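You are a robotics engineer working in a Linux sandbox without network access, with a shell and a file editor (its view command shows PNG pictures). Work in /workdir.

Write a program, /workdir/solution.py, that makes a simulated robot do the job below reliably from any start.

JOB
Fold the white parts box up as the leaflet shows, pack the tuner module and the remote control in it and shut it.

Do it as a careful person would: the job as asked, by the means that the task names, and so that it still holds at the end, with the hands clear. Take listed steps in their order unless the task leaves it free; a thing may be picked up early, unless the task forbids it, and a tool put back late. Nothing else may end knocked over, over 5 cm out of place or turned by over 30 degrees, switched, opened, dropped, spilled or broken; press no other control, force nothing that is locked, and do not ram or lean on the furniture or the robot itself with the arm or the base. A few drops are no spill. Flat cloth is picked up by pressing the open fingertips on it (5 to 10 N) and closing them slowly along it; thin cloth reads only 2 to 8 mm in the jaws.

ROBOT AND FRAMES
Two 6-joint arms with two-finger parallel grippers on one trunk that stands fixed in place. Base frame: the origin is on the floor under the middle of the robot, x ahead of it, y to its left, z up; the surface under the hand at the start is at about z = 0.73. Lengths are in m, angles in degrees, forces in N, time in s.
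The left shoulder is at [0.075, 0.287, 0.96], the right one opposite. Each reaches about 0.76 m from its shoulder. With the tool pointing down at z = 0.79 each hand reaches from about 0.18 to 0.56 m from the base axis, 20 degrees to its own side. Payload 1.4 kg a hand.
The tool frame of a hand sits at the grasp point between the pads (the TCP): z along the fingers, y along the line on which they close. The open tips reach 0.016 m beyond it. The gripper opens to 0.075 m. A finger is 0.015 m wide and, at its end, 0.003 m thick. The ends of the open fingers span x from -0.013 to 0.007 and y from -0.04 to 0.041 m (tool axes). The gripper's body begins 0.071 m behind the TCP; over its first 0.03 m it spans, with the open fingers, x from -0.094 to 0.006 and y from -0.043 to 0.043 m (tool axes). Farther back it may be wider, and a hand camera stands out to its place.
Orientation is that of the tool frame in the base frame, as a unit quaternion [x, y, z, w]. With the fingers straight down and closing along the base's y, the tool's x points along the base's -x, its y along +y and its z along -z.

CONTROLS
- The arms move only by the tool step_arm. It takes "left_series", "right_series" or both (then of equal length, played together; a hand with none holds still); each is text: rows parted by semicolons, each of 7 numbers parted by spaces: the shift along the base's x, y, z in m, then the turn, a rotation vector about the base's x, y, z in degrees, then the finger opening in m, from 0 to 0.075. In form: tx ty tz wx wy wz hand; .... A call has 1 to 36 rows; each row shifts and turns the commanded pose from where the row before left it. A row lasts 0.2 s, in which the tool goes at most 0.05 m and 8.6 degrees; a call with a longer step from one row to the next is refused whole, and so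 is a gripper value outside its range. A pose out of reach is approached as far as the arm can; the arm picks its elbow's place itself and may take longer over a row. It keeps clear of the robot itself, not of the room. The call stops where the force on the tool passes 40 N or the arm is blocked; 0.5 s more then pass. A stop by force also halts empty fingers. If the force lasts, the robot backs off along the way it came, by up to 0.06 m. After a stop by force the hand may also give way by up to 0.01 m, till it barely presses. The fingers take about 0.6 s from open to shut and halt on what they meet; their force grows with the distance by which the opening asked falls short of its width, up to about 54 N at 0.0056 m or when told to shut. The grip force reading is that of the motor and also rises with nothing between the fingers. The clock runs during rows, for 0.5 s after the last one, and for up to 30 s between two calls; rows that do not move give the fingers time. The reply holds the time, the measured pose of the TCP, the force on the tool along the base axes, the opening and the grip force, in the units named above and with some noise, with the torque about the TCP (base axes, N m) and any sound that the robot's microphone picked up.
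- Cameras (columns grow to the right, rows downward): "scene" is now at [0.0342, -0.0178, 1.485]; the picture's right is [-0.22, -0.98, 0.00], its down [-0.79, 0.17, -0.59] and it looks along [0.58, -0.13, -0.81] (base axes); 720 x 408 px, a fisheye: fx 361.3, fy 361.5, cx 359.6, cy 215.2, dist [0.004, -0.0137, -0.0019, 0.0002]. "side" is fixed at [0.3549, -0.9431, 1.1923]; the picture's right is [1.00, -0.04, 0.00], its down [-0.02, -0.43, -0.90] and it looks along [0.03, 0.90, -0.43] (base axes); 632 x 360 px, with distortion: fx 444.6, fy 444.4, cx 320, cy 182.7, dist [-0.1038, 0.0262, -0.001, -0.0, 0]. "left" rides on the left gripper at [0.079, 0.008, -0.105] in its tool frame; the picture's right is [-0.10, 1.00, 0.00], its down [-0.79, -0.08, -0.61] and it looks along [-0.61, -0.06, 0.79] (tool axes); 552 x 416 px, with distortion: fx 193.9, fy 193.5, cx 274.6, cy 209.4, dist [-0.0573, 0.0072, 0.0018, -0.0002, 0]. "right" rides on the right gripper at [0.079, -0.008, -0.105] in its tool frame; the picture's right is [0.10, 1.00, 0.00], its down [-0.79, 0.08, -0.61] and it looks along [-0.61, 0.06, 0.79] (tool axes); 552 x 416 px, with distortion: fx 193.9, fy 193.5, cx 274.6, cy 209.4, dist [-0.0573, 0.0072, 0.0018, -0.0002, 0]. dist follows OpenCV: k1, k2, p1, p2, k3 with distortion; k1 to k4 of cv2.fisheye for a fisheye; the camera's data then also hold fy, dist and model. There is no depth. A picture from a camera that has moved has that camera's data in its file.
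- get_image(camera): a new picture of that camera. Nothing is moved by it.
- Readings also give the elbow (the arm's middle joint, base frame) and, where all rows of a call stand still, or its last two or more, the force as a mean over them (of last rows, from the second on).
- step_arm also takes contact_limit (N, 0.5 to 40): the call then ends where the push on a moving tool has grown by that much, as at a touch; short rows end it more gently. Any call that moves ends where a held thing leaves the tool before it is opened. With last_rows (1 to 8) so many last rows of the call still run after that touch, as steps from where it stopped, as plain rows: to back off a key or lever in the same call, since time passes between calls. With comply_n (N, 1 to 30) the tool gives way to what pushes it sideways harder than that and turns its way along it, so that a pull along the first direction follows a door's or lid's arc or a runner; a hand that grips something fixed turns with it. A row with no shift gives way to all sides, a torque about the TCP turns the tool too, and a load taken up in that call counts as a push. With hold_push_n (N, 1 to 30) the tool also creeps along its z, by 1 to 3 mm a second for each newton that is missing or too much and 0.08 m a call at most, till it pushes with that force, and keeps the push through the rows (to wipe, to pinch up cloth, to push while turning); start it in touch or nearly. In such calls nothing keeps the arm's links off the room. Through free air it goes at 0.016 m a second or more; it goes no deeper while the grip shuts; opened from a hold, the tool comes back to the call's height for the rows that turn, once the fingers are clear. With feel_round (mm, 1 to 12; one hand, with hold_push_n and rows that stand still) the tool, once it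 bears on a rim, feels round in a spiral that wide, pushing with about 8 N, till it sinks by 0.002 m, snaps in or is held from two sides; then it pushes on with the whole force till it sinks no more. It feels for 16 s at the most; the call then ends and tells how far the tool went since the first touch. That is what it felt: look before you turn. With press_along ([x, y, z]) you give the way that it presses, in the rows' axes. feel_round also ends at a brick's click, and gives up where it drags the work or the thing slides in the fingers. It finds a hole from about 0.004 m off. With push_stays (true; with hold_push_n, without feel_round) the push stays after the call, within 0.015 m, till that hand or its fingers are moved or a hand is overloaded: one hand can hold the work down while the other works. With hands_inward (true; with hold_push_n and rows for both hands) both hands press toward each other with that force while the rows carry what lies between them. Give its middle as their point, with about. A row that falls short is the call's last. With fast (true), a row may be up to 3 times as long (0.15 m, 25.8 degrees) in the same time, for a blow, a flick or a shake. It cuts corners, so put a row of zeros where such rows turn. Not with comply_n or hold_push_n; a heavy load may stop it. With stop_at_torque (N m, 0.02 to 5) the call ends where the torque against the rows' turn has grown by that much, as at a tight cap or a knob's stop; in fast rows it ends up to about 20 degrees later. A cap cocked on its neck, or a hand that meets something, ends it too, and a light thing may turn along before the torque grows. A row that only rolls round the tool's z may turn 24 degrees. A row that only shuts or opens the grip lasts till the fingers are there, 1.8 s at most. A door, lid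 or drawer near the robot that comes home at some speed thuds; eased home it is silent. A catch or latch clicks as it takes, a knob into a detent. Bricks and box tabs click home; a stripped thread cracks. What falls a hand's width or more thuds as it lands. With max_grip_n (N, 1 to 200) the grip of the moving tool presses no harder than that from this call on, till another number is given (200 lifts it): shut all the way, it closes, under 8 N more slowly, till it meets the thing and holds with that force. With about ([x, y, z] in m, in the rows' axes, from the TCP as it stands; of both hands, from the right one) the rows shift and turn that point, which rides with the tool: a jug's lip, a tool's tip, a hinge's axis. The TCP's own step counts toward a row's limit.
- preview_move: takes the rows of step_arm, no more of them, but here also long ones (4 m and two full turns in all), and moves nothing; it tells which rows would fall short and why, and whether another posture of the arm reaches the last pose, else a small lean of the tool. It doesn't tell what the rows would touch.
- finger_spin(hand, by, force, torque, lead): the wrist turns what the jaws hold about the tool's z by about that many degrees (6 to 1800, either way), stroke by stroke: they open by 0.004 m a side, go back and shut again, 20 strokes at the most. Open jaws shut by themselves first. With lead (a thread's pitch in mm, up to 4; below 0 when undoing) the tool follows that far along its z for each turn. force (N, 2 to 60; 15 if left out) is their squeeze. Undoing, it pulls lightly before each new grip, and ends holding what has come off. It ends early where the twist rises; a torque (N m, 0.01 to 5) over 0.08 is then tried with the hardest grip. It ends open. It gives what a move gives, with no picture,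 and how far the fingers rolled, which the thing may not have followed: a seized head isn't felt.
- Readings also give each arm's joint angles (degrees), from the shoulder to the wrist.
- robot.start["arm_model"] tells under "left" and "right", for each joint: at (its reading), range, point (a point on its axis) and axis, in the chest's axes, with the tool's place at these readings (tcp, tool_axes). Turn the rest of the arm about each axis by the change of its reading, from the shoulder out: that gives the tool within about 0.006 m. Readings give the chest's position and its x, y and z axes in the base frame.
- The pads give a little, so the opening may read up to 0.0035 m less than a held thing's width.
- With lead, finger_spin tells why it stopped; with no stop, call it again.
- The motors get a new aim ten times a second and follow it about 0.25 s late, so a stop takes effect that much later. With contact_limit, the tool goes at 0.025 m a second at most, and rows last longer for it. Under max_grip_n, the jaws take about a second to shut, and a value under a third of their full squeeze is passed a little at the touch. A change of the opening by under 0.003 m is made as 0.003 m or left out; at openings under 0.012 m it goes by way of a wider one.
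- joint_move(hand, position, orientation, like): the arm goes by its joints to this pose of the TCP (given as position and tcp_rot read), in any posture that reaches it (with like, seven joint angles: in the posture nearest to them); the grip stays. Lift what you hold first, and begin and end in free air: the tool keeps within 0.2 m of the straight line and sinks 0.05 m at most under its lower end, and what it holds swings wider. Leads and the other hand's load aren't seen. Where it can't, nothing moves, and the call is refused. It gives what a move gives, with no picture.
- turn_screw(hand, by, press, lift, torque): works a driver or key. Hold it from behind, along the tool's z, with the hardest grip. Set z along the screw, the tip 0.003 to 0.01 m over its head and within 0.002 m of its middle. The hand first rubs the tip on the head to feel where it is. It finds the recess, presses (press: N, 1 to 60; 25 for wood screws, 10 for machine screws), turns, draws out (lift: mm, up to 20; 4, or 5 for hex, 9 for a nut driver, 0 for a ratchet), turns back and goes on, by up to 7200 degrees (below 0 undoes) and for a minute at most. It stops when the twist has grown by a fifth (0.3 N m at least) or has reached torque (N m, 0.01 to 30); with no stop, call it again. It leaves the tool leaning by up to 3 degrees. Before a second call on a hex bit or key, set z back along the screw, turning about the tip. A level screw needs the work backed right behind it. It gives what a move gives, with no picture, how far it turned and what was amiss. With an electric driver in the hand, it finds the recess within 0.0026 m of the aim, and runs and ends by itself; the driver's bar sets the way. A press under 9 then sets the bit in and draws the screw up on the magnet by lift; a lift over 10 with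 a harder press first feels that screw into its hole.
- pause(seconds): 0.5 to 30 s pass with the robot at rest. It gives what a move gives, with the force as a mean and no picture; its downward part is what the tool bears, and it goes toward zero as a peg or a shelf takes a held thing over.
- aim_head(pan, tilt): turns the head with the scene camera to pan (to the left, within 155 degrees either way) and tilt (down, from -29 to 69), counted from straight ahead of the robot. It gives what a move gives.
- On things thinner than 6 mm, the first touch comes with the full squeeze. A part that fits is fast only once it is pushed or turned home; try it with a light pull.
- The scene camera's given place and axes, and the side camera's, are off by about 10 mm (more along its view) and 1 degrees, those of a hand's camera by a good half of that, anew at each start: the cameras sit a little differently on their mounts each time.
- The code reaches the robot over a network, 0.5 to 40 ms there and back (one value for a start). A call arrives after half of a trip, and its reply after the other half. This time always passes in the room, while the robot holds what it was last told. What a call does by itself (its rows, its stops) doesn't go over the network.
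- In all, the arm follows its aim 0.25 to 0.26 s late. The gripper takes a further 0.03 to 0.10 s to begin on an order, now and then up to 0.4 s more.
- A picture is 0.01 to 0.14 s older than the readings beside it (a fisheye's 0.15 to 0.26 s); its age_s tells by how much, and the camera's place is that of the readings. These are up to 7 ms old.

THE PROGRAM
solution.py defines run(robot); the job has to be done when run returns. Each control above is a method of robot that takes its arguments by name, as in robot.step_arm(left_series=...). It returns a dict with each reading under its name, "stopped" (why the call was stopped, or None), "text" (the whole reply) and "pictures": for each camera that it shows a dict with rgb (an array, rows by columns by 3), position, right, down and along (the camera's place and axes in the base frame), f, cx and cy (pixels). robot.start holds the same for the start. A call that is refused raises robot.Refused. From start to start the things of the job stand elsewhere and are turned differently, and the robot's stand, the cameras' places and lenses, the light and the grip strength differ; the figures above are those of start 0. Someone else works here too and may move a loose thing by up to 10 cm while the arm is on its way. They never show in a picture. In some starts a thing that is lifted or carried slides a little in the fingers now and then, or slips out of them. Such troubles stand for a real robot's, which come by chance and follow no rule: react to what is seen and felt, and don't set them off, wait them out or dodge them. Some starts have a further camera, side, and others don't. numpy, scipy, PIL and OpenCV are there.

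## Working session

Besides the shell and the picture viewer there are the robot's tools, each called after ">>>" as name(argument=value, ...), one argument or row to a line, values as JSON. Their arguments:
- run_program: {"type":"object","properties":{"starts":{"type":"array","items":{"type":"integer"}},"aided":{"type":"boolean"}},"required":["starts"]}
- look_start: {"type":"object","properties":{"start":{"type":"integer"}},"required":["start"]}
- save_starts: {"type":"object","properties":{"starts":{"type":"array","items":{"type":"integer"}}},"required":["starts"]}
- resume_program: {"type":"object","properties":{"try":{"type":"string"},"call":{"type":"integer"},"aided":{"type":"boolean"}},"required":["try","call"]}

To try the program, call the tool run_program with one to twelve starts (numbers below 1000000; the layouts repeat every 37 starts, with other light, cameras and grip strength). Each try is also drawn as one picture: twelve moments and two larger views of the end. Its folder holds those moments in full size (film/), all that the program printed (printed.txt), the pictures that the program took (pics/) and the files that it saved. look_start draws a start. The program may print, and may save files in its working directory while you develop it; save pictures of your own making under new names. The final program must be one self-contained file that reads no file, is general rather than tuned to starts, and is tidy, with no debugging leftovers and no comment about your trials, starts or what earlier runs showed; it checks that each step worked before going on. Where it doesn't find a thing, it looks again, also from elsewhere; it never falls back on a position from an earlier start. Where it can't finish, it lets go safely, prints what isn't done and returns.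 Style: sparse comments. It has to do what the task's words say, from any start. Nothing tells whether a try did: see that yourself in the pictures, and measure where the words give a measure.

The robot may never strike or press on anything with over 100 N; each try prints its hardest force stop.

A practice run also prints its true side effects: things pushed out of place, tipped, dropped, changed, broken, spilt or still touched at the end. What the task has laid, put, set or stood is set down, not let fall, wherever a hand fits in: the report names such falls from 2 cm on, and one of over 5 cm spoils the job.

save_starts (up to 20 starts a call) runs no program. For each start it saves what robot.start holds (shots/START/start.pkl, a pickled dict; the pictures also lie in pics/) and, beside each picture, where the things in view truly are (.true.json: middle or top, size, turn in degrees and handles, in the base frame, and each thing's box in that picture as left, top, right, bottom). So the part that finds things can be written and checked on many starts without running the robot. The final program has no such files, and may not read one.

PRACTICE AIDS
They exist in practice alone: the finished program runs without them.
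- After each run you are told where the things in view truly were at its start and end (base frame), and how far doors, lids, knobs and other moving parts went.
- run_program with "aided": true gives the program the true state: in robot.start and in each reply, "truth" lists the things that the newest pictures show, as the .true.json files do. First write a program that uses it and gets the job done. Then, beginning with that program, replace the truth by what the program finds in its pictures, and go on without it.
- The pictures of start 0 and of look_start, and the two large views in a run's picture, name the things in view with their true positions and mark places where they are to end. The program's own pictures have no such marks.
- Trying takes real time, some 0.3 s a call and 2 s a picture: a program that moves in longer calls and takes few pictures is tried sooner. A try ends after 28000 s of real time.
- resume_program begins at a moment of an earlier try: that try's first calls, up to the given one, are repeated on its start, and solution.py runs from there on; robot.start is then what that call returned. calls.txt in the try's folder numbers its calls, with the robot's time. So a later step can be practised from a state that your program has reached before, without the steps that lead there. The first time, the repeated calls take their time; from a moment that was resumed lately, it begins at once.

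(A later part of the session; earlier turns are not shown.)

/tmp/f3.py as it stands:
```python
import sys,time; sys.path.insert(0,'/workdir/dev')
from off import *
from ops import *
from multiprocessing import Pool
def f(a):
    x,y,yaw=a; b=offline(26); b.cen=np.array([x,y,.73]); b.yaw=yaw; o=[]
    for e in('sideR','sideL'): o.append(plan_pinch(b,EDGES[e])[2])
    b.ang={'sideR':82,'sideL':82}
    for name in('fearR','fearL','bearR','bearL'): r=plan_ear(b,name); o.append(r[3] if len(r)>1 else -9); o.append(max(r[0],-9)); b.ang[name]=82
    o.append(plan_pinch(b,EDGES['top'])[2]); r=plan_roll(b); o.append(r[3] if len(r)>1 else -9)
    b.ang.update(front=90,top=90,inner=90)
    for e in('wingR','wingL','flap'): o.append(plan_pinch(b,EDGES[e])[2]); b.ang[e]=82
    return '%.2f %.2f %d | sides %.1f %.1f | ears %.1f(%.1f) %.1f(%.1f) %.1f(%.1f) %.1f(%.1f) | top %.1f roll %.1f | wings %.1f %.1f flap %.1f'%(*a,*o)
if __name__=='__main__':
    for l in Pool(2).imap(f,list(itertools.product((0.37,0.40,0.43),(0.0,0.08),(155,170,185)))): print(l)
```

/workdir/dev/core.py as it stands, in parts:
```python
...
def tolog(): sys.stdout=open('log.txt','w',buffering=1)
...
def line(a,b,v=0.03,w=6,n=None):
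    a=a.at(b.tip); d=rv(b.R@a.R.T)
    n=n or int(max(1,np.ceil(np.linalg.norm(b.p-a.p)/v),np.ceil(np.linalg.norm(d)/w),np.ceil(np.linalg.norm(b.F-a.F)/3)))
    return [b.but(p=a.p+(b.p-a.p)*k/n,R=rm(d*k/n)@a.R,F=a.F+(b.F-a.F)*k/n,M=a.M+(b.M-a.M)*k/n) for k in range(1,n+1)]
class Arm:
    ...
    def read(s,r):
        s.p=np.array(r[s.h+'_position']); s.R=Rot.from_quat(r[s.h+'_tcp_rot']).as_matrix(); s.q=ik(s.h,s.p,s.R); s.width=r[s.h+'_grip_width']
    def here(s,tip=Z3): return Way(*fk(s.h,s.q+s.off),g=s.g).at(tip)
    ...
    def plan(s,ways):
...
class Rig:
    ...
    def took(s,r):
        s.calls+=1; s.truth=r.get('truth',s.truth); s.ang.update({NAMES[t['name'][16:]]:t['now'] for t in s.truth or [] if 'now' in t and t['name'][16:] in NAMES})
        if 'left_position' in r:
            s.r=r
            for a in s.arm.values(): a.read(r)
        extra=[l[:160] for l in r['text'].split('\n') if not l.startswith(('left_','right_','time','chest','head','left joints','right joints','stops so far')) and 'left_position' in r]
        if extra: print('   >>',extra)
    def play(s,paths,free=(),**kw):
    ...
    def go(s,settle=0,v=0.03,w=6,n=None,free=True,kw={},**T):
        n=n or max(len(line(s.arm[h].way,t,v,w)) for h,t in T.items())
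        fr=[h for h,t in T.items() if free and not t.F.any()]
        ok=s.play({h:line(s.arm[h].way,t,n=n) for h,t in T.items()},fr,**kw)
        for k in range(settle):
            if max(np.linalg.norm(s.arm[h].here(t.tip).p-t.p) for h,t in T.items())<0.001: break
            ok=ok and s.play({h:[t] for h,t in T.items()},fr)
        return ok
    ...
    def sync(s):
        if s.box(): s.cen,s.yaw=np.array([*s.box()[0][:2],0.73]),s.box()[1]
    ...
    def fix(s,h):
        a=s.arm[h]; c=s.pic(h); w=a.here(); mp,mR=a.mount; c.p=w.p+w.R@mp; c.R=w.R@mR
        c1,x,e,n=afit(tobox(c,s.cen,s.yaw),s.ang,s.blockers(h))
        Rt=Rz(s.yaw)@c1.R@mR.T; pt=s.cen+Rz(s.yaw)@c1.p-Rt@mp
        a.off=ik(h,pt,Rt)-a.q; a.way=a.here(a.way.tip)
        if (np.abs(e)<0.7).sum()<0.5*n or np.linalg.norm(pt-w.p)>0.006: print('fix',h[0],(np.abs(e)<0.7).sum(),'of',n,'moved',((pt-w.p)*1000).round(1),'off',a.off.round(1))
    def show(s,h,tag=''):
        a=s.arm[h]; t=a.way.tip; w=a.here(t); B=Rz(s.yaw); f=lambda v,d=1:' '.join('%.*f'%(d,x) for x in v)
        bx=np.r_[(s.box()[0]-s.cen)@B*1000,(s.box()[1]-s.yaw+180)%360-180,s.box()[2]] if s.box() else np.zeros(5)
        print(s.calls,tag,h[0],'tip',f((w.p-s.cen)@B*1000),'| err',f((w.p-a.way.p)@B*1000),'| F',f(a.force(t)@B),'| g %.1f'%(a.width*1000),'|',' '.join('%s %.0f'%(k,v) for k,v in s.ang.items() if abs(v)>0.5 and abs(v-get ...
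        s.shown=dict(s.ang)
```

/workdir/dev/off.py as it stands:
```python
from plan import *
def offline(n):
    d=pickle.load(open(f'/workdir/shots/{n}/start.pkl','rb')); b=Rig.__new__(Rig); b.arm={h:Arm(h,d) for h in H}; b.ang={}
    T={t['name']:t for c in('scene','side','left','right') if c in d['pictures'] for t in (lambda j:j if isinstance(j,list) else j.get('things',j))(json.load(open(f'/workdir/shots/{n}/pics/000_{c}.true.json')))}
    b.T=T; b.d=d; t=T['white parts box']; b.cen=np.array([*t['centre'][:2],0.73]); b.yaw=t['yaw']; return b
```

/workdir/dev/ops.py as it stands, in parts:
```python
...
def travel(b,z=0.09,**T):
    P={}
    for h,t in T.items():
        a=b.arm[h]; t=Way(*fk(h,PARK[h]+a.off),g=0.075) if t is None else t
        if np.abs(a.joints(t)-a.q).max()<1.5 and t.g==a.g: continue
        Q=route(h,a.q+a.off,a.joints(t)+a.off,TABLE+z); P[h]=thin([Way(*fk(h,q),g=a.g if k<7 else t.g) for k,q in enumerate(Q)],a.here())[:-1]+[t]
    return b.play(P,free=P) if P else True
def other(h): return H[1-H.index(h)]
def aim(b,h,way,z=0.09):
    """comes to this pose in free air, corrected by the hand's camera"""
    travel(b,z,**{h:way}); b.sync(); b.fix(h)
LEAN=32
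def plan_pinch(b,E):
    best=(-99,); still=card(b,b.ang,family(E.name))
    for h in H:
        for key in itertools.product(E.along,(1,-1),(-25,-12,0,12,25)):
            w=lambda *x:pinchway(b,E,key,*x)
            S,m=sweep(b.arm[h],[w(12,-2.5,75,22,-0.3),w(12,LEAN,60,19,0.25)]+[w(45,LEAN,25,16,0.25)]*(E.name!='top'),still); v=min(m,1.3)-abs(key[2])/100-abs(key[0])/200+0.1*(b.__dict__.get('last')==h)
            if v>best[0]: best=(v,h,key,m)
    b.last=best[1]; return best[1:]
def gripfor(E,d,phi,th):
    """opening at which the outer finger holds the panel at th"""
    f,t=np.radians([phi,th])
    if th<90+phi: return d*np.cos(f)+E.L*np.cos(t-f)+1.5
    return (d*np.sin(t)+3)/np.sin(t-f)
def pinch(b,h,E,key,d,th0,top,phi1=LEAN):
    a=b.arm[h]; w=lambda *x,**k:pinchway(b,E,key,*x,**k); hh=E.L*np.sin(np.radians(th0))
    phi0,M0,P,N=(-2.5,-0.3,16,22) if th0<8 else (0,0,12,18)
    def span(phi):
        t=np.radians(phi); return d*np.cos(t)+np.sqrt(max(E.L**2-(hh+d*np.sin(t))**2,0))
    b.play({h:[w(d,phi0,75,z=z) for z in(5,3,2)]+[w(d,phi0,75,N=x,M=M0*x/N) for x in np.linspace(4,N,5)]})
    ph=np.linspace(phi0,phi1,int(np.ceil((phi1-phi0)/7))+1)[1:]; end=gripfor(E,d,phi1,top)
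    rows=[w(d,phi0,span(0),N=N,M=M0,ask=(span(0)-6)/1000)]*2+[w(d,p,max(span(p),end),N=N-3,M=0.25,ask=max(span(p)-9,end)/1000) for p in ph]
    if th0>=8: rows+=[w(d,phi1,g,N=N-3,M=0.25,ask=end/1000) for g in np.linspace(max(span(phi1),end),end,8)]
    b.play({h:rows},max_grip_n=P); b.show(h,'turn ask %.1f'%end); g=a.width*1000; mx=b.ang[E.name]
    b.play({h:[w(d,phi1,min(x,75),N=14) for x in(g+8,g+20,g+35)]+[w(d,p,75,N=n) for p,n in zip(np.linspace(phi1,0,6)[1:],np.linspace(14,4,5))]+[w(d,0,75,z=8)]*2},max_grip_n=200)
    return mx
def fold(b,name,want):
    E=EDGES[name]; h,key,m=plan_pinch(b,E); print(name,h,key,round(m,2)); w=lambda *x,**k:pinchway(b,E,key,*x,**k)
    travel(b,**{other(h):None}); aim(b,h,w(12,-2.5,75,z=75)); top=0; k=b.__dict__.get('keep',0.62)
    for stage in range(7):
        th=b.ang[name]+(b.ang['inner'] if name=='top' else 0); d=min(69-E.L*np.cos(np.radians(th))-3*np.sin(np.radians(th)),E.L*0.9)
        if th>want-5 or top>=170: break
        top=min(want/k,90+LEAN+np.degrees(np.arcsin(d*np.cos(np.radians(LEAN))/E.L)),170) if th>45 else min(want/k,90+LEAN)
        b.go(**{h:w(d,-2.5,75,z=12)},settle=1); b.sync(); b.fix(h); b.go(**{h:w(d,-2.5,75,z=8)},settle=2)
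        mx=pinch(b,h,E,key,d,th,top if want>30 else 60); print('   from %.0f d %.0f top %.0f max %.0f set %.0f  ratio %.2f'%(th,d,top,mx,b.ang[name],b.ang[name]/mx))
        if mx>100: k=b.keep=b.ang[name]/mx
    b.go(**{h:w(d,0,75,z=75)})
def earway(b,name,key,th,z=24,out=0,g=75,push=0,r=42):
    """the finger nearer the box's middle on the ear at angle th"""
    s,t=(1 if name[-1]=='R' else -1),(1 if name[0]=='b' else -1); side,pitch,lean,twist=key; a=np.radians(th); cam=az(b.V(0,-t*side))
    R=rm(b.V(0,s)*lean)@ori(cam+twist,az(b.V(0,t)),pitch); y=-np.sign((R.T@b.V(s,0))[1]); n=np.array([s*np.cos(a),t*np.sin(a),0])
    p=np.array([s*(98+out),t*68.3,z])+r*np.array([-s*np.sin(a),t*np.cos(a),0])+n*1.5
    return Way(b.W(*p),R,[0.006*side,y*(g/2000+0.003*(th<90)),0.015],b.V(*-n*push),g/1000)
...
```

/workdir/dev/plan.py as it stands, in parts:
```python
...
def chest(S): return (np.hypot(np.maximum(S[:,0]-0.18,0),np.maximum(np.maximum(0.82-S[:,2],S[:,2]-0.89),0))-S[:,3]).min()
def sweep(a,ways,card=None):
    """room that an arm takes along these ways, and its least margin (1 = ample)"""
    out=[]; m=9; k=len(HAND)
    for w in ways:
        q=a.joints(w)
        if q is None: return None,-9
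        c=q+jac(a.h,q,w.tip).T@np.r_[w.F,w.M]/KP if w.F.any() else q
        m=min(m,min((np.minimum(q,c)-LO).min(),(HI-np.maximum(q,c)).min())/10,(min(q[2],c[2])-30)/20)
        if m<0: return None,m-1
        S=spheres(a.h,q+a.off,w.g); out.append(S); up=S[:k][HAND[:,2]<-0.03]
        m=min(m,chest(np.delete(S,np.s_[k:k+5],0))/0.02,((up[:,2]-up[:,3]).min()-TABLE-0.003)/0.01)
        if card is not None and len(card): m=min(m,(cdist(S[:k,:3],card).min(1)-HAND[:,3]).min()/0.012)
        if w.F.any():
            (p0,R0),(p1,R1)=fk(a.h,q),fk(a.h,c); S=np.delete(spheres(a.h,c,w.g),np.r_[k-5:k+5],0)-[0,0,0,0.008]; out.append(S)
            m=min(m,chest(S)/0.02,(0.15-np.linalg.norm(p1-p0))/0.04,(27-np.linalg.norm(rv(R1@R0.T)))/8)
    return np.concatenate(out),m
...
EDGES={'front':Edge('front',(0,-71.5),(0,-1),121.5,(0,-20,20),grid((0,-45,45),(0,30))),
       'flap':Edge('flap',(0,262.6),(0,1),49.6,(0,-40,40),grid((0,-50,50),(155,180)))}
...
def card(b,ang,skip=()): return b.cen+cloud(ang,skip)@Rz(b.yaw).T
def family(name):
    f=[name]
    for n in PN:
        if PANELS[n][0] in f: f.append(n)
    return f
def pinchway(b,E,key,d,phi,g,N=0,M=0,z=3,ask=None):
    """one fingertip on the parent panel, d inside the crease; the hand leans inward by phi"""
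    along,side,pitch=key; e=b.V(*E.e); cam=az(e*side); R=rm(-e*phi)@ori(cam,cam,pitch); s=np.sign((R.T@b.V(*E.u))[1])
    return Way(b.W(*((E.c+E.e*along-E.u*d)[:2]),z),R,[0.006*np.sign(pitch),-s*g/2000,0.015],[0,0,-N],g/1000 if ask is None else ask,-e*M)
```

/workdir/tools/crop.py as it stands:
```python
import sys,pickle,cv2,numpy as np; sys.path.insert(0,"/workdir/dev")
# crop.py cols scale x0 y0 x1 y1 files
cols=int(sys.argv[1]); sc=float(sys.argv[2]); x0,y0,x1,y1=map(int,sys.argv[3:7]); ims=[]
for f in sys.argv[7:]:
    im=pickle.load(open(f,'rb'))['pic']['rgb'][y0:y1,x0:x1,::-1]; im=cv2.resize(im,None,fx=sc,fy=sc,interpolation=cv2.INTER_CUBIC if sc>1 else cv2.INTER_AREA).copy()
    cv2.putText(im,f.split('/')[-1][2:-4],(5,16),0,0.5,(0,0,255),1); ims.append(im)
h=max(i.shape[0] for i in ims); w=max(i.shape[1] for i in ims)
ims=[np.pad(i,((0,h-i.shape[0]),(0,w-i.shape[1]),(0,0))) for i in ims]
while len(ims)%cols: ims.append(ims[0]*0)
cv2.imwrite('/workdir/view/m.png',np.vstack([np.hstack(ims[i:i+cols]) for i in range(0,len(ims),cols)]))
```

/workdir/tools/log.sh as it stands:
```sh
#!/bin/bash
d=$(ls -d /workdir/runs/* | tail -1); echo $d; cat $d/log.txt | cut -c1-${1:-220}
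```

>>> run_program(
  starts=[7],
  aided=true,
)

```text
start 7: the program crashed; ended at 255 s after 140 calls; force stops 0; side effects: parts box is still touched; picture: runs/024_start7/film.png
truly, at the start (base frame, m): white parts box middle [0.389, 0.016, 0.731], turned 176.0 degrees; tuner module middle [0.52, 0.301, 0.738], turned 4.0 degrees; white parts box inside top [0.389, 0.014, 0.733], turned 176.0 degrees; remote control middle [0.381, -0.438, 0.738], turned 114.0 degrees; white parts box right front ear middle [0.271, 0.122, 0.731], turned to -0.0 degrees (shut 90.0, open 0.0); white parts box front wall middle [0.396, 0.116, 0.731], turned to -0.0 degrees (shut 90.0, open 0.0); white parts box right side middle [0.263, 0.025, 0.731], turned to -0.0 degrees (shut 90.0, open 0.0); white parts box wall top middle [0.398, 0.149, 0.731], turned to -0.0 degrees (shut 90.0, open 0.0); white parts box inner wall middle [0.401, 0.181, 0.731], turned to -0.0 degrees (shut 90.0, open 0.0); white parts box right lid wing middle [0.261, -0.175, 0.731], turned to 0.0 degrees (shut 90.0, open 0.0); white parts box right back ear middle [0.257, -0.072, 0.731], turned to 0.0 degrees (shut 90.0, open 0.0); white parts box lid middle [0.375, -0.18, 0.731], turned to -0.0 degrees (shut 90.0, open 0.0); white parts box back wall middle [0.381, -0.085, 0.731], turned to -0.0 degrees (shut 90.0, open 0.0); white parts box lid flap middle [0.368, -0.27, 0.731], turned to -0.0 degrees (shut 90.0, open 0.0); white parts box left front ear middle [0.521, 0.104, 0.731], turned to -0.0 degrees (shut 90.0, open 0.0); white parts box left side middle [0.514, 0.007, 0.731], turned to 0.0 degrees (shut 90.0, open 0.0)
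truly, at the end (base frame, m): white parts box middle [0.38, 0.019, 0.731], turned 169.0 degrees; tuner module middle [0.52, 0.301, 0.738], turned 4.0 degrees; white parts box inside top [0.379, 0.017, 0.733], turned 169.0 degrees; remote control middle [0.381, -0.438, 0.738], turned 114.0 degrees; white parts box back wall middle [0.361, -0.08, 0.731], turned to 0.1 degrees (shut 90.0, open 0.0); white parts box left back ear middle [0.48, -0.099, 0.748], turned to 0.2 degrees (shut 90.0, open 0.0); white parts box left side middle [0.498, -0.003, 0.748], turned to 35.7 degrees (shut 90.0, open 0.0); white parts box right front ear middle [0.28, 0.137, 0.749], turned to -0.0 degrees (shut 90.0, open 0.0); white parts box right back ear middle [0.244, -0.055, 0.749], turned to 0.0 degrees (shut 90.0, open 0.0); white parts box right side middle [0.262, 0.041, 0.749], turned to 36.8 degrees (shut 90.0, open 0.0); white parts box lid middle [0.344, -0.174, 0.732], turned to -0.1 degrees (shut 90.0, open 0.0); white parts box front wall middle [0.398, 0.118, 0.732], turned to 0.1 degrees (shut 90.0, open 0.0); white parts box left lid wing middle [0.455, -0.198, 0.732], turned to 0.1 degrees (shut 90.0, open 0.0); white parts box left front ear middle [0.516, 0.093, 0.748], turned to 0.2 degrees (shut 90.0, open 0.0); white parts box wall top middle [0.404, 0.15, 0.732], turned to -0.0 degrees (shut 90.0, open 0.0); white parts box right lid wing middle [0.231, -0.156, 0.732], turned to 0.6 degrees (shut 90.0, open 0.0)
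truly, parts that move: white parts box right front ear turns from 90 (shut) to 0 (open) degrees: -0 at the start, -0 to -0 on the way, -0 at the end; white parts box front wall turns from 90 (shut) to 0 (open) degrees: -0 at the start, -0 to 0.2 on the way, 0.1 at the end; white parts box right side turns from 90 (shut) to 0 (open) degrees: -0 at the start, -0 to 75.1 on the way, 36.8 at the end; white parts box wall top turns from 90 (shut) to 0 (open) degrees: -0 at the start, -0.1 to -0 on the way, -0 at the end; white parts box inner wall turns from 90 (shut) to 0 (open) degrees: -0 at the start, -0 to -0 on the way, 0 at the end; white parts box right lid wing turns from 90 (shut) to 0 (open) degrees: 0 at the start, 0 to 0.6 on the way, 0.6 at the end; white parts box right back ear turns from 90 (shut) to 0 (open) degrees: 0 at the start, 0 to 0.1 on the way, 0 at the end; white parts box lid turns from 90 (shut) to 0 (open) degrees: -0 at the start, -0.2 to -0 on the way, -0.1 at the end
Traceback (most recent call last):
  File "solution.py", line 8, in run
    for n in('fearR','fearL','bearR','bearL'): ear(b,n)
                                               ~~~^^^^^
  File "/workdir/dev/ops.py", line 101, in ear
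    top=min(want/b.keep,172); out=24*np.tan(np.radians(key[2]))
                 ^^^^^^
AttributeError: 'Rig' object has no attribute 'keep'
```

```bash
cd /workdir; tools/log.sh
```

```text
/workdir/runs/024_start7
sideR right (0, 1, 12) 1.07
11 turn ask 12.2 r tip 88.7 4.2 -1.4 | err 3.0 4.2 -4.4 | F -0.0 -0.2 -15.3 | g 60.5 | sideR 38 | box 
   from 0 d 11 top 122 max 38 set 14  ratio 0.37
20 turn ask 13.0 r tip 105.7 1.0 12.2 | err 21.0 1.0 9.2 | F -3.4 0.4 -13.2 | g 53.4 | sideR 49 | box -5 1 1 -1 0
   from 14 d 12 top 122 max 49 set 18  ratio 0.38
29 turn ask 13.9 r tip 106.1 4.0 11.2 | err 22.4 4.0 8.2 | F -3.6 0.2 -12.7 | g 52.3 | sideR 54 | box -4 1 1 0 0
   from 18 d 13 top 122 max 54 set 25  ratio 0.46
38 turn ask 15.6 r tip 102.9 4.7 9.3 | err 21.2 4.7 6.3 | F -3.3 0.2 -12.5 | g 50.2 | sideR 60 | box -5 1 1 0 0
   from 25 d 15 top 122 max 60 set 29  ratio 0.48
47 turn ask 17.1 r tip 100.7 2.5 10.7 | err 20.8 2.5 7.7 | F -3.2 0.6 -12.8 | g 48.0 | sideR 64 | box -6 1 1 -1 0
   from 29 d 17 top 122 max 64 set 32  ratio 0.50
56 turn ask 18.4 r tip 97.9 1.5 10.4 | err 19.6 1.5 7.4 | F -3.0 0.7 -12.5 | g 46.1 | sideR 68 | box -7 1 1 0 0
   from 32 d 18 top 122 max 68 set 34  ratio 0.51
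64 turn ask 19.4 r tip 95.3 1.5 8.6 | err 18.0 1.5 5.6 | F -2.7 0.5 -13.0 | g 41.9 | sideR 75 | box -9 1 1 0 0
   from 34 d 19 top 122 max 75 set 38  ratio 0.51
sideL right (-45, -1, 25) 0.41
   >> ['stopped in row 8 (right hand): the arm was blocked (hand on something outside); the commanded pose is now the measured one']
76 turn ask 12.2 r tip -108.7 45.1 36.3 | err 0.0 0.0 0.0 | F 0.0 0.0 0.0 | g 58.8 | sideR 38 sideL 10 | box 
   from 0 d 11 top 122 max 10 set 10  ratio 1.00
   >> ['stopped in row 15 (right hand): the arm was blocked (hand on something outside); the commanded pose is now the measured one']
85 turn ask 12.4 r tip -104.1 50.0 34.1 | err 0.0 0.0 0.0 | F 0.0 0.0 0.0 | g 48.5 | sideL 15 | box 3 -2 1 -1 0
   from 10 d 11 top 122 max 15 set 13  ratio 0.83
   >> ['stopped in row 15 (right hand): the arm was blocked (hand on something outside); the commanded pose is now the measured one']
94 turn ask 12.8 r tip -104.3 49.3 36.2 | err 0.0 0.0 0.0 | F 0.0 0.0 0.0 | g 49.7 | sideL 21 | box 
   from 13 d 12 top 122 max 21 set 21  ratio 1.00
   >> ['stopped in row 15 (right hand): the arm was blocked (hand on something outside); the commanded pose is now the measured one']
103 turn ask 14.4 r tip -102.2 48.7 35.9 | err 0.0 0.0 0.0 | F 0.0 0.0 0.0 | g 48.0 | sideL 57 | box 
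   from 21 d 13 top 122 max 57 set 27  ratio 0.47
   >> ['stopped in row 15 (right hand): the arm was blocked (hand on something outside); the commanded pose is now the measured one']
112 turn ask 16.2 r tip -100.6 47.9 34.8 | err 0.0 0.0 0.0 | F 0.0 0.0 0.0 | g 46.7 | sideL 65 | box 
   from 27 d 16 top 122 max 65 set 32  ratio 0.49
   >> ['stopped in row 15 (right hand): the arm was blocked (hand on something outside); the commanded pose is now the measured one']
121 turn ask 18.4 r tip -96.6 46.9 36.7 | err 0.0 0.0 0.0 | F 0.0 0.0 0.0 | g 42.3 | sideL 66 | box 6 -2 1 0 0
   from 32 d 18 top 122 max 66 set 32  ratio 0.48
130 turn ask 18.3 r tip -91.2 50.8 9.2 | err -12.7 5.8 6.2 | F 1.3 -0.8 -13.7 | g 46.1 | sideL 67 | box 12 1 1 0 0
   from 32 d 18 top 122 max 67 set 36  ratio 0.53
fearR left (1, 15, 0, 0) ((0, 50), np.int64(-50), 10, -45) 1
   >> ["left hand out of reach, approached as far as the arm can: row 17 (row 17: the arm would meet the robot's body; short by 0.021 m and 5.0 degrees)"]
   >> ["left hand out of reach, approached as far as the arm can: row 1 (row 1: the arm would meet the robot's body; short by 0.028 m and 3.0 degrees)"]
```

```bash
cd /workdir; python - <<'E'
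s=open('dev/plan.py').read()
s=s.replace("            m=min(m,chest(S)/0.02,(0.15-np.linalg.norm(p1-p0))/0.04,(27-np.linalg.norm(rv(R1@R0.T)))/8)","            m=min(m,chest(S)/0.02,((0.15 if w is ways[0] else 0.22)-np.linalg.norm(p1-p0))/0.04)")
open('dev/plan.py','w').write(s)
s=open('dev/ops.py').read()
a=s.index('LEAN=32'); c=s.index('def earway')
s=s[:a]+'''LEAN=45
def plan_pinch(b,E):
    best=(-99,); still=card(b,b.ang,family(E.name))
    for h in H:
        for key in itertools.product(E.along,(1,-1),(-25,-12,0,12,25)):
            w=lambda *x:pinchway(b,E,key,*x)
            S,m=sweep(b.arm[h],[w(12,-2.5,75,22,-0.3),w(12,25,60,19,0.25)]+[w(15,LEAN,60,19,0.25),w(45,LEAN,25,19,0.25)]*(E.name!='top'),still); v=min(m,1.3)-abs(key[2])/100-abs(key[0])/200+0.1*(b.__dict__.get('last')==h)
            if v>best[0]: best=(v,h,key,m)
    b.last=best[1]; return best[1:]
def gripfor(E,d,phi,th):
    """opening at which the outer finger holds the panel at th"""
    f,t=np.radians([phi,th])
    if th<90+phi: return d*np.cos(f)+E.L*np.cos(t-f)+1.5
    return (d*np.sin(t)+3)/np.sin(t-f)
def pinch(b,h,E,key,d,th0,top,phi1=LEAN,P=16,N=22):
    a=b.arm[h]; w=lambda *x,**k:pinchway(b,E,key,*x,**k); hh=E.L*np.sin(np.radians(th0)); phi0,M0=(-2.5,-0.3) if th0<8 else (0,0)
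    slope=lambda phi:np.degrees(np.arcsin(min((hh+d*np.sin(np.radians(phi)))/E.L,1)))
    span=lambda phi:gripfor(E,d,phi,phi+slope(phi)-1e-3)
    b.play({h:[w(d,phi0,75,z=z) for z in(5,3,2)]+[w(d,phi0,75,N=x,M=M0*x/N) for x in np.linspace(4,N,5)]})
    ph=np.linspace(phi0,phi1,int(np.ceil((phi1-phi0)/7))+1)[1:]; squeeze=slope(phi1)>50; end=gripfor(E,d,phi1,top) if squeeze else span(phi1)-9
    rows=[w(d,phi0,span(0),N=N,M=M0,ask=(span(0)-7)/1000)]*2+[w(d,p,max(span(p),end),N=N-3,M=0.25,ask=max(span(p)-9,end)/1000) for p in ph]
    if squeeze: rows+=[w(d,phi1,g,N=N-3,M=0.25,ask=end/1000) for g in np.linspace(max(span(phi1),end),end,7)]
    rows+=[rows[-1]]; g=end if squeeze else end+5
    rows+=[w(d,phi1,min(g+x,75),N=n) for x,n in((8,15),(22,11),(40,7),(60,4))]+[w(d,phi1,75,z=6)]
    b.play({h:rows},max_grip_n=P); b.show(h,'turn ask %.1f'%end)
    b.play({h:[w(d,p,75,z=12) for p in np.linspace(phi1,0,8)[1:]]},max_grip_n=200,free=[h])
    return top if squeeze else phi1+slope(phi1)
def fold(b,name,want):
    E=EDGES[name]; h,key,m=plan_pinch(b,E); print(name,h,key,round(m,2)); w=lambda *x,**k:pinchway(b,E,key,*x,**k)
    travel(b,**{other(h):None}); aim(b,h,w(12,-2.5,75,z=75)); top=0; k=b.__dict__.get('keep',0.62)
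    for stage in range(7):
        th=b.ang[name]+(b.ang['inner'] if name=='top' else 0); d=min(69-E.L*np.cos(np.radians(th))-3*np.sin(np.radians(th)),E.L*0.9)
        if th>want-5 or top>=170: break
        top=min(want/k,90+LEAN+np.degrees(np.arcsin(d*np.cos(np.radians(LEAN))/E.L)),170)
        b.go(**{h:w(d,-2.5,75,z=12)},settle=1); b.sync(); b.fix(h); b.go(**{h:w(d,-2.5,75,z=8)},settle=2)
        mx=pinch(b,h,E,key,d,th,top,LEAN if want>30 else 28); print('   from %.0f d %.0f top %.0f max %.0f set %.0f  ratio %.2f'%(th,d,top,mx,b.ang[name],b.ang[name]/mx))
        if mx>100: k=b.keep=np.clip(b.ang[name]/mx,0.48,0.7)
    b.go(**{h:w(d,0,75,z=75)})
'''+s[c:]
open('dev/ops.py','w').write(s)
E
OMP_NUM_THREADS=1 python /tmp/f3.py | cut -d'|' -f1,2,5
```

```text
0.37 0.00 155 | sides 0.8 1.6 | wings -1.2 0.4 flap -1.1
0.37 0.00 170 | sides 0.6 1.2 | wings -1.0 1.5 flap 0.7
0.37 0.00 185 | sides 0.3 1.2 | wings 0.6 1.9 flap 1.7
0.37 0.08 155 | sides 0.5 1.1 | wings -1.8 0.4 flap -1.1
0.37 0.08 170 | sides 0.5 1.4 | wings -1.0 1.3 flap 0.6
0.37 0.08 185 | sides 0.5 1.7 | wings 0.6 1.4 flap 1.7
0.40 0.00 155 | sides 1.1 1.8 | wings -1.8 1.4 flap 0.5
0.40 0.00 170 | sides 1.2 1.3 | wings 0.7 1.9 flap 1.7
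0.40 0.00 185 | sides 1.0 1.3 | wings 0.2 1.5 flap 1.7
0.40 0.08 155 | sides 0.7 0.9 | wings -1.3 1.7 flap 0.2
0.40 0.08 170 | sides 1.0 1.0 | wings 0.6 1.9 flap 1.3
0.40 0.08 185 | sides 1.0 1.4 | wings 0.4 1.3 flap 1.7
0.43 0.00 155 | sides 1.1 1.2 | wings 0.2 2.2 flap 0.7
0.43 0.00 170 | sides 1.2 1.0 | wings 0.7 1.9 flap 1.7
0.43 0.00 185 | sides 0.3 0.5 | wings -1.2 0.4 flap 1.7
0.43 0.08 155 | sides 0.9 0.8 | wings 0.0 2.2 flap 0.7
0.43 0.08 170 | sides -1.0 -1.2 | wings 0.9 1.3 flap 1.4
0.43 0.08 185 | sides 0.2 1.3 | wings -1.2 0.2 flap 1.3
```

>>> run_program(
  starts=[7],
  aided=true,
)

```text
start 7: the program crashed; ended at 111 s after 74 calls; force stops 0; side effects: parts box left back ear is still touched; picture: runs/025_start7/film.png
truly, at the start (base frame, m): white parts box middle [0.389, 0.016, 0.731], turned 176.0 degrees; tuner module middle [0.52, 0.301, 0.738], turned 4.0 degrees; white parts box inside top [0.389, 0.014, 0.733], turned 176.0 degrees; remote control middle [0.381, -0.438, 0.738], turned 114.0 degrees; white parts box right front ear middle [0.271, 0.122, 0.731], turned to -0.0 degrees (shut 90.0, open 0.0); white parts box front wall middle [0.396, 0.116, 0.731], turned to -0.0 degrees (shut 90.0, open 0.0); white parts box right side middle [0.263, 0.025, 0.731], turned to -0.0 degrees (shut 90.0, open 0.0); white parts box wall top middle [0.398, 0.149, 0.731], turned to -0.0 degrees (shut 90.0, open 0.0); white parts box inner wall middle [0.401, 0.181, 0.731], turned to -0.0 degrees (shut 90.0, open 0.0); white parts box right lid wing middle [0.261, -0.175, 0.731], turned to 0.0 degrees (shut 90.0, open 0.0); white parts box right back ear middle [0.257, -0.072, 0.731], turned to 0.0 degrees (shut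 90.0, open 0.0); white parts box lid middle [0.375, -0.18, 0.731], turned to -0.0 degrees (shut 90.0, open 0.0); white parts box back wall middle [0.381, -0.085, 0.731], turned to -0.0 degrees (shut 90.0, open 0.0); white parts box lid flap middle [0.368, -0.27, 0.731], turned to -0.0 degrees (shut 90.0, open 0.0); white parts box left front ear middle [0.521, 0.104, 0.731], turned to -0.0 degrees (shut 90.0, open 0.0); white parts box left side middle [0.514, 0.007, 0.731], turned to 0.0 degrees (shut 90.0, open 0.0)
truly, at the end (base frame, m): white parts box middle [0.439, 0.036, 0.731], turned -178.0 degrees; tuner module middle [0.52, 0.301, 0.738], turned 4.0 degrees; white parts box inside top [0.439, 0.034, 0.733], turned -178.0 degrees; remote control middle [0.381, -0.438, 0.738], turned 114.0 degrees; white parts box left back ear middle [0.568, -0.057, 0.736], turned to 0.4 degrees (shut 90.0, open 0.0); white parts box left side middle [0.564, 0.04, 0.736], turned to 8.6 degrees (shut 90.0, open 0.0); white parts box back wall middle [0.443, -0.065, 0.731], turned to 0.0 degrees (shut 90.0, open 0.0); white parts box left lid wing middle [0.56, -0.159, 0.732], turned to 0.4 degrees (shut 90.0, open 0.0); white parts box lid middle [0.446, -0.16, 0.731], turned to -0.0 degrees (shut 90.0, open 0.0); white parts box left front ear middle [0.561, 0.138, 0.736], turned to 0.1 degrees (shut 90.0, open 0.0); leaflet middle [0.709, -0.015, 0.863], turned -97.0 degrees; white parts box front wall middle [0.436, 0.137, 0.732], turned to 0.1 degrees (shut 90.0, open 0.0); white parts box right back ear middle [0.341, -0.065, 0.76], turned to -2.1 degrees (shut 90.0, open 0.0); white parts box right side middle [0.338, 0.032, 0.76], turned to 81.6 degrees (shut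 90.0, open 0.0); white parts box wall top middle [0.435, 0.169, 0.732], turned to -0.2 degrees (shut 90.0, open 0.0); white parts box lid flap middle [0.449, -0.251, 0.732], turned to 0.0 degrees (shut 90.0, open 0.0)
truly, parts that move: white parts box right front ear turns from 90 (shut) to 0 (open) degrees: -0 at the start, -2 to 0.4 on the way, -2 at the end; white parts box front wall turns from 90 (shut) to 0 (open) degrees: -0 at the start, -0 to 0.2 on the way, 0.1 at the end; white parts box right side turns from 90 (shut) to 0 (open) degrees: -0 at the start, -0 to 131.9 on the way, 81.6 at the end; white parts box wall top turns from 90 (shut) to 0 (open) degrees: -0 at the start, -0.2 to -0 on the way, -0.2 at the end; white parts box inner wall turns from 90 (shut) to 0 (open) degrees: -0 at the start, -0.1 to -0 on the way, -0.1 at the end; white parts box right lid wing turns from 90 (shut) to 0 (open) degrees: 0 at the start, 0 to 0.1 on the way, 0.1 at the end; white parts box right back ear turns from 90 (shut) to 0 (open) degrees: 0 at the start, -2.1 to 0.4 on the way, -2.1 at the end; white parts box lid turns from 90 (shut) to 0 (open) degrees: -0 at the start, -0.1 to -0 on the way, -0 at the end
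Traceback (most recent call last):
  File "solution.py", line 7, in run
    fold(b,'sideL',84)
    ~~~~^^^^^^^^^^^^^^
  File "/workdir/dev/ops.py", line 69, in fold
    b.go(**{h:w(d,-2.5,75,z=12)},settle=1); b.sync(); b.fix(h); b.go(**{h:w(d,-2.5,75,z=8)},settle=2)
                                                                ~~~~^^^^^^^^^^^^^^^^^^^^^^^^^^^^^^^^^
  File "/workdir/dev/core.py", line 83, in go
    ok=s.play({h:line(s.arm[h].way,t,n=n) for h,t in T.items()},fr,**kw)
  File "/workdir/dev/core.py", line 63, in play
    n=max(map(len,paths.values())); P={h:s.arm[h].plan(list(w)+[w[-1]]*(n-len(w))) for h,w in paths.items()}
                                         ~~~~~~~~~~~~~^^^^^^^^^^^^^^^^^^^^^^^^^^^^
  File "/workdir/dev/core.py", line 35, in plan
    if q1 is None or min((q1-LO).min(),(HI-q1).min())<0: raise ValueError(f'unreachable {s.h} {w.p} {q1}')
                                                         ^^^^^^^^^^^^^^^^^^^^^^^^^^^^^^^^^^^^^^^^^^^^^^^^^
ValueError: unreachable right [ 0.5109 -0.0153  0.7404] None
```

```bash
cd /workdir; tools/log.sh
```

```text
/workdir/runs/025_start7
sideR right (0, 1, 25) 0.98
11 turn ask 57.8 r tip 94.5 2.6 6.7 | err 8.8 2.6 0.7 | F -0.9 -0.0 0.8 | g 74.9 | sideR 19 | box 
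   from 0 d 11 top 135 max 53 set 19  ratio 0.37
20 turn ask 52.5 r tip 92.2 0.2 5.8 | err 8.8 0.2 -0.2 | F -0.5 0.4 -0.4 | g 74.7 | sideR 31 | box 
   from 19 d 13 top 135 max 74 set 31  ratio 0.42
27 turn ask 44.6 r tip 84.4 -0.5 6.3 | err 5.6 -0.5 0.3 | F 0.3 0.2 -1.4 | g 75.0 | sideR 41 | box 
   from 31 d 18 top 135 max 92 set 41  ratio 0.45
35 turn ask 19.3 r tip 79.9 1.3 7.5 | err 6.7 1.3 1.5 | F 0.3 0.2 -1.2 | g 74.7 | sideR 67 | box 
   from 41 d 23 top 135 max 135 set 67  ratio 0.50
   >> ['stopped in row 14 (right hand): the held thing left the tool; the commanded pose is now the measured one']
41 turn ask 15.0 r tip 69.3 4.0 33.5 | err 0.0 0.0 0.0 | F 0.0 0.0 0.0 | g 14.7 | sideR 130 | box -3 -0 1 0 0
   from 67 d 44 top 167 max 167 set 78  ratio 0.47
   >> ['stopped in row 14 (right hand): the held thing left the tool; the commanded pose is now the measured one']
49 turn ask 14.8 r tip 60.4 2.4 36.7 | err 0.0 0.0 0.0 | F 0.0 0.0 0.0 | g 14.2 | sideR 132 fearR -2 bearR -2 | box 
   from 78 d 52 top 170 max 170 set 82  ratio 0.49
sideL right (-45, -1, 25) 1.24
61 turn ask 57.8 r tip -102.7 37.6 6.4 | err -17.0 -7.4 0.4 | F 5.8 2.0 7.4 | g 75.0 | sideR 82 sideL 14 | box -12 -9 3 2 1
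   from 0 d 11 top 143 max 53 set 14  ratio 0.26
70 turn ask 54.7 r tip -104.0 34.6 4.6 | err -19.2 -10.4 -1.4 | F 3.7 1.0 5.8 | g 75.0 | sideR 82 sideL 9 | box -22 -13 1 6 0
   from 14 d 12 top 143 max 67 set 9  ratio 0.13
```

```bash
cd /workdir; cat > solution.py <<'E'
import sys; sys.path.insert(0,'/workdir/dev')
from ops import *
def run(robot):
    tolog(); b=Rig(robot,('025_start7',60)); h='right'; a=b.arm[h]; E=EDGES['sideL']; key=(-45,-1,25); w=lambda *x,**k:pinchway(b,E,key,*x,**k); d=11
    def sh(t): b.show(h,t); print('      q',a.q.round(1),'lag',a.lag().round(1),'bias',a.bias.round(1),'F',b.r[h+'_force'],b.r[h+'_torque'])
    sh('press')
    for ph in((-2.5,-2.5,4,11),(18,25),(32,39,45)):
        b.play({h:[w(d,p,gripfor(E,d,p,p*1.15),N=19,M=0.25,ask=(gripfor(E,d,p,p*1.15)-9)/1000) for p in ph]},max_grip_n=16); sh('turn'); b.pic('side'); b.pic(h)
E
```

```text
(no output)
```

>>> resume_program(
  try="025_start7",
  call=60,
  aided=true,
)

```text
start 7: the program ran to its end; ended at 96 s after 9 calls; force stops 0; side effects: parts box is still touched; picture: runs/026_start7/film.png
truly, at the start (base frame, m): white parts box middle [0.389, 0.016, 0.731], turned 176.0 degrees; tuner module middle [0.52, 0.301, 0.738], turned 4.0 degrees; white parts box inside top [0.389, 0.014, 0.733], turned 176.0 degrees; remote control middle [0.381, -0.438, 0.738], turned 114.0 degrees; white parts box right front ear middle [0.271, 0.122, 0.731], turned to -0.0 degrees (shut 90.0, open 0.0); white parts box front wall middle [0.396, 0.116, 0.731], turned to -0.0 degrees (shut 90.0, open 0.0); white parts box right side middle [0.263, 0.025, 0.731], turned to -0.0 degrees (shut 90.0, open 0.0); white parts box wall top middle [0.398, 0.149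, 0.731], turned to -0.0 degrees (shut 90.0, open 0.0); white parts box inner wall middle [0.401, 0.181, 0.731], turned to -0.0 degrees (shut 90.0, open 0.0); white parts box right lid wing middle [0.261, -0.175, 0.731], turned to 0.0 degrees (shut 90.0, open 0.0); white parts box right back ear middle [0.257, -0.072, 0.731], turned to 0.0 degrees (shut 90.0, open 0.0); white parts box lid middle [0.375, -0.18, 0.731], turned to -0.0 degrees (shut 90.0, open 0.0); white parts box back wall middle [0.381, -0.085, 0.731], turned to -0.0 degrees (shut 90.0, open 0.0); white parts box lid flap middle [0.368, -0.27, 0.731], turned to -0.0 degrees (shut 90.0, open 0.0); white parts box left front ear middle [0.521, 0.104, 0.731], turned to -0.0 degrees (shut 90.0, open 0.0); white parts box left side middle [0.514, 0.007, 0.731], turned to 0.0 degrees (shut 90.0, open 0.0)
truly, at the end (base frame, m): white parts box middle [0.413, 0.014, 0.731], turned 174.0 degrees; tuner module middle [0.52, 0.301, 0.738], turned 4.0 degrees; white parts box inside top [0.413, 0.013, 0.733], turned 174.0 degrees; remote control middle [0.381, -0.438, 0.738], turned 114.0 degrees; white parts box left side middle [0.538, 0.002, 0.732], turned to 0.3 degrees (shut 90.0, open 0.0); white parts box left back ear middle [0.529, -0.095, 0.732], turned to 0.4 degrees (shut 90.0, open 0.0); white parts box back wall middle [0.403, -0.086, 0.732], turned to 0.3 degrees (shut 90.0, open 0.0); white parts box left front ear middle [0.548, 0.099, 0.732], turned to 0.3 degrees (shut 90.0, open 0.0); white parts box left lid wing middle [0.507, -0.195, 0.732], turned to 0.0 degrees (shut 90.0, open 0.0); white parts box front wall middle [0.423, 0.115, 0.732], turned to 0.6 degrees (shut 90.0, open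 0.0); white parts box lid middle [0.394, -0.181, 0.732], turned to -0.3 degrees (shut 90.0, open 0.0); leaflet middle [0.699, -0.017, 0.863], turned -100.0 degrees; white parts box right side middle [0.313, 0.024, 0.76], turned to 82.1 degrees (shut 90.0, open 0.0); white parts box right back ear middle [0.303, -0.073, 0.76], turned to -2.1 degrees (shut 90.0, open 0.0); white parts box wall top middle [0.427, 0.147, 0.732], turned to -0.1 degrees (shut 90.0, open 0.0); white parts box inner wall middle [0.43, 0.179, 0.733], turned to -0.0 degrees (shut 90.0, open 0.0)
truly, parts that move: white parts box right front ear turns from 90 (shut) to 0 (open) degrees: -0 at the start, -2 to 0.4 on the way, -2 at the end; white parts box front wall turns from 90 (shut) to 0 (open) degrees: -0 at the start, -0 to 0.6 on the way, 0.6 at the end; white parts box right side turns from 90 (shut) to 0 (open) degrees: -0 at the start, -0 to 131.9 on the way, 82.1 at the end; white parts box wall top turns from 90 (shut) to 0 (open) degrees: -0 at the start, -0.1 to -0 on the way, -0.1 at the end; white parts box inner wall turns from 90 (shut) to 0 (open) degrees: -0 at the start, -0 to -0 on the way, -0 at the end; white parts box right lid wing turns from 90 (shut) to 0 (open) degrees: 0 at the start, 0 to 0.1 on the way, 0.1 at the end; white parts box right back ear turns from 90 (shut) to 0 (open) degrees: 0 at the start, -2.1 to 0.4 on the way, -2.1 at the end; white parts box lid turns from 90 (shut) to 0 (open) degrees: -0 at the start, -0.3 to -0 on the way, -0.3 at the end
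```

```bash
cd /workdir; tools/log.sh; python tools/crop.py 3 0.8 60 0 560 400 $(ls -d runs/* | tail -1)/p_*.pkl
```

```text
/workdir/runs/026_start7
60 press r tip -87.4 51.9 -2.1 | err -1.7 6.9 -5.1 | F 0.9 -0.6 -21.3 | g 74.5 | sideR 82 | box 
      q [ 25.1  68.9  50.3  51.5  68.7 -52.6] lag [-0.2  6.4  5.3 -1.9  4.6 -0.7] bias [-0.4  0.5 -4.4  6.  -2.4  1.4] F [-8.9, -2.6, 19.1] [0.1, -0.6, -0.13]
61 turn r tip -83.5 51.3 -2.0 | err 2.0 6.3 -5.0 | F -1.8 -2.0 -23.0 | g 60.8 |  | box 
      q [ 27.9  55.9  75.9  28.7  75.6 -51.5] lag [ 0.5  4.   6.2 -0.4  3.9 -0.1] bias [-0.4  0.5 -4.4  6.  -2.4  1.4] F [0.2, -0.1, 17.4] [0.07, 0.45, 0.11]
64 turn r tip -82.0 51.6 -2.8 | err 3.5 6.6 -5.8 | F -3.6 -2.5 -23.7 | g 60.5 |  | box 
      q [ 31.6  48.5  93.5   8.5  84.8 -52.9] lag [0.2 4.1 7.2 3.3 0.5 0.8] bias [-0.4  0.5 -4.4  6.  -2.4  1.4] F [-0.3, 0.4, 22.0] [0.07, 0.66, 0.0]
67 turn r tip -83.9 53.0 -10.9 | err 1.6 8.0 -13.9 | F -4.0 -2.5 -21.2 | g 55.9 |  | box -8 -1 1 0 0
      q [ 37.6  47.5 111.3 -22.7 100.2 -58.4] lag [-0.5  4.9  7.7  9.3 -5.2  3.4] bias [-0.4  0.5 -4.4  6.  -2.4  1.4] F [-10.2, -3.2, 29.3] [0.1, 0.61, 0.07]
```

```bash
cd /workdir; cat > solution.py <<'E'
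import sys; sys.path.insert(0,'/workdir/dev')
from ops import *
def run(robot):
    tolog(); b=Rig(robot,('025_start7',58)); h='right'; a=b.arm[h]; E=EDGES['sideL']; key=(-45,-1,25); w=lambda *x,**k:pinchway(b,E,key,*x,**k); d=11
    def sh(t): print(t,'t',b.r['time'],'q',a.q.round(1),'cmd-q',(ik(h,*a.cmd)-a.q).round(1),'bias',a.bias.round(1))
    def jm(p,R):
        b.took(robot.joint_move(hand=h,position=list(p),orientation=list(Rot.from_matrix(R).as_quat()),like=b.r[h+'_joint angles'])); a.cmd=(p,R); a.bias*=0; a.way=a.here()
    sh('start'); jm(a.p,a.R); sh('jm')
    for ph in(0,20,45,20,0):
        b.play({h:line(a.way,w(d,ph,75,z=30))}); sh('lean %d'%ph)
    jm(*a.cmd); sh('jm')
    b.play({h:line(a.way,w(d,0,75,z=8))}); sh('low')
    pinch(b,h,E,key,d,0,135); sh('after'); jm(*a.cmd); sh('jm')
    travel(b,right=None); sh('park'); jm(*a.cmd); sh('jm')
E
```

```text
(no output)
```

>>> resume_program(
  try="025_start7",
  call=58,
  aided=true,
)

```text
start 7: the program ran to its end; ended at 112 s after 14 calls; force stops 0; side effects: none; picture: runs/027_start7/film.png
truly, at the start (base frame, m): white parts box middle [0.389, 0.016, 0.731], turned 176.0 degrees; tuner module middle [0.52, 0.301, 0.738], turned 4.0 degrees; white parts box inside top [0.389, 0.014, 0.733], turned 176.0 degrees; remote control middle [0.381, -0.438, 0.738], turned 114.0 degrees; white parts box right front ear middle [0.271, 0.122, 0.731], turned to -0.0 degrees (shut 90.0, open 0.0); white parts box front wall middle [0.396, 0.116, 0.731], turned to -0.0 degrees (shut 90.0, open 0.0); white parts box right side middle [0.263, 0.025, 0.731], turned to -0.0 degrees (shut 90.0, open 0.0); white parts box wall top middle [0.398, 0.149, 0.731], turned to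 -0.0 degrees (shut 90.0, open 0.0); white parts box inner wall middle [0.401, 0.181, 0.731], turned to -0.0 degrees (shut 90.0, open 0.0); white parts box right lid wing middle [0.261, -0.175, 0.731], turned to 0.0 degrees (shut 90.0, open 0.0); white parts box right back ear middle [0.257, -0.072, 0.731], turned to 0.0 degrees (shut 90.0, open 0.0); white parts box lid middle [0.375, -0.18, 0.731], turned to -0.0 degrees (shut 90.0, open 0.0); white parts box back wall middle [0.381, -0.085, 0.731], turned to -0.0 degrees (shut 90.0, open 0.0); white parts box lid flap middle [0.368, -0.27, 0.731], turned to -0.0 degrees (shut 90.0, open 0.0); white parts box left front ear middle [0.521, 0.104, 0.731], turned to -0.0 degrees (shut 90.0, open 0.0); white parts box left side middle [0.514, 0.007, 0.731], turned to 0.0 degrees (shut 90.0, open 0.0)
truly, at the end (base frame, m): white parts box middle [0.405, 0.013, 0.731], turned 174.0 degrees; tuner module middle [0.52, 0.301, 0.738], turned 4.0 degrees; white parts box inside top [0.405, 0.012, 0.733], turned 174.0 degrees; remote control middle [0.381, -0.438, 0.738], turned 114.0 degrees; white parts box lid flap middle [0.375, -0.272, 0.732], turned to 0.0 degrees (shut 90.0, open 0.0); white parts box right lid wing middle [0.271, -0.173, 0.732], turned to 0.1 degrees (shut 90.0, open 0.0); white parts box lid middle [0.384, -0.182, 0.732], turned to -0.1 degrees (shut 90.0, open 0.0); white parts box right front ear middle [0.314, 0.121, 0.76], turned to -2.0 degrees (shut 90.0, open 0.0); white parts box inner wall middle [0.422, 0.178, 0.732], turned to -0.0 degrees (shut 90.0, open 0.0); white parts box wall top middle [0.419, 0.146, 0.732], turned to -0.0 degrees (shut 90.0, open 0.0); green magnet ring middle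 [0.288, -0.586, 0.745], turned -78.0 degrees; white parts box left lid wing middle [0.497, -0.197, 0.732], turned to 0.0 degrees (shut 90.0, open 0.0); white parts box right back ear middle [0.294, -0.073, 0.76], turned to -2.1 degrees (shut 90.0, open 0.0); spacer ring middle [0.388, -0.585, 0.745], turned -90.0 degrees; white parts box front wall middle [0.415, 0.114, 0.732], turned to 0.2 degrees (shut 90.0, open 0.0); white parts box back wall middle [0.394, -0.087, 0.732], turned to 0.1 degrees (shut 90.0, open 0.0)
truly, parts that move: white parts box right front ear turns from 90 (shut) to 0 (open) degrees: -0 at the start, -2 to 0.4 on the way, -2 at the end; white parts box front wall turns from 90 (shut) to 0 (open) degrees: -0 at the start, -0 to 0.2 on the way, 0.2 at the end; white parts box right side turns from 90 (shut) to 0 (open) degrees: -0 at the start, -0 to 131.9 on the way, 82.2 at the end; white parts box wall top turns from 90 (shut) to 0 (open) degrees: -0 at the start, -0 to -0 on the way, -0 at the end; white parts box inner wall turns from 90 (shut) to 0 (open) degrees: -0 at the start, -0 to -0 on the way, -0 at the end; white parts box right lid wing turns from 90 (shut) to 0 (open) degrees: 0 at the start, 0 to 0.1 on the way, 0.1 at the end; white parts box right back ear turns from 90 (shut) to 0 (open) degrees: 0 at the start, -2.1 to 0.4 on the way, -2.1 at the end; white parts box lid turns from 90 (shut) to 0 (open) degrees: -0 at the start, -0.1 to -0 on the way, -0.1 at the end
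```

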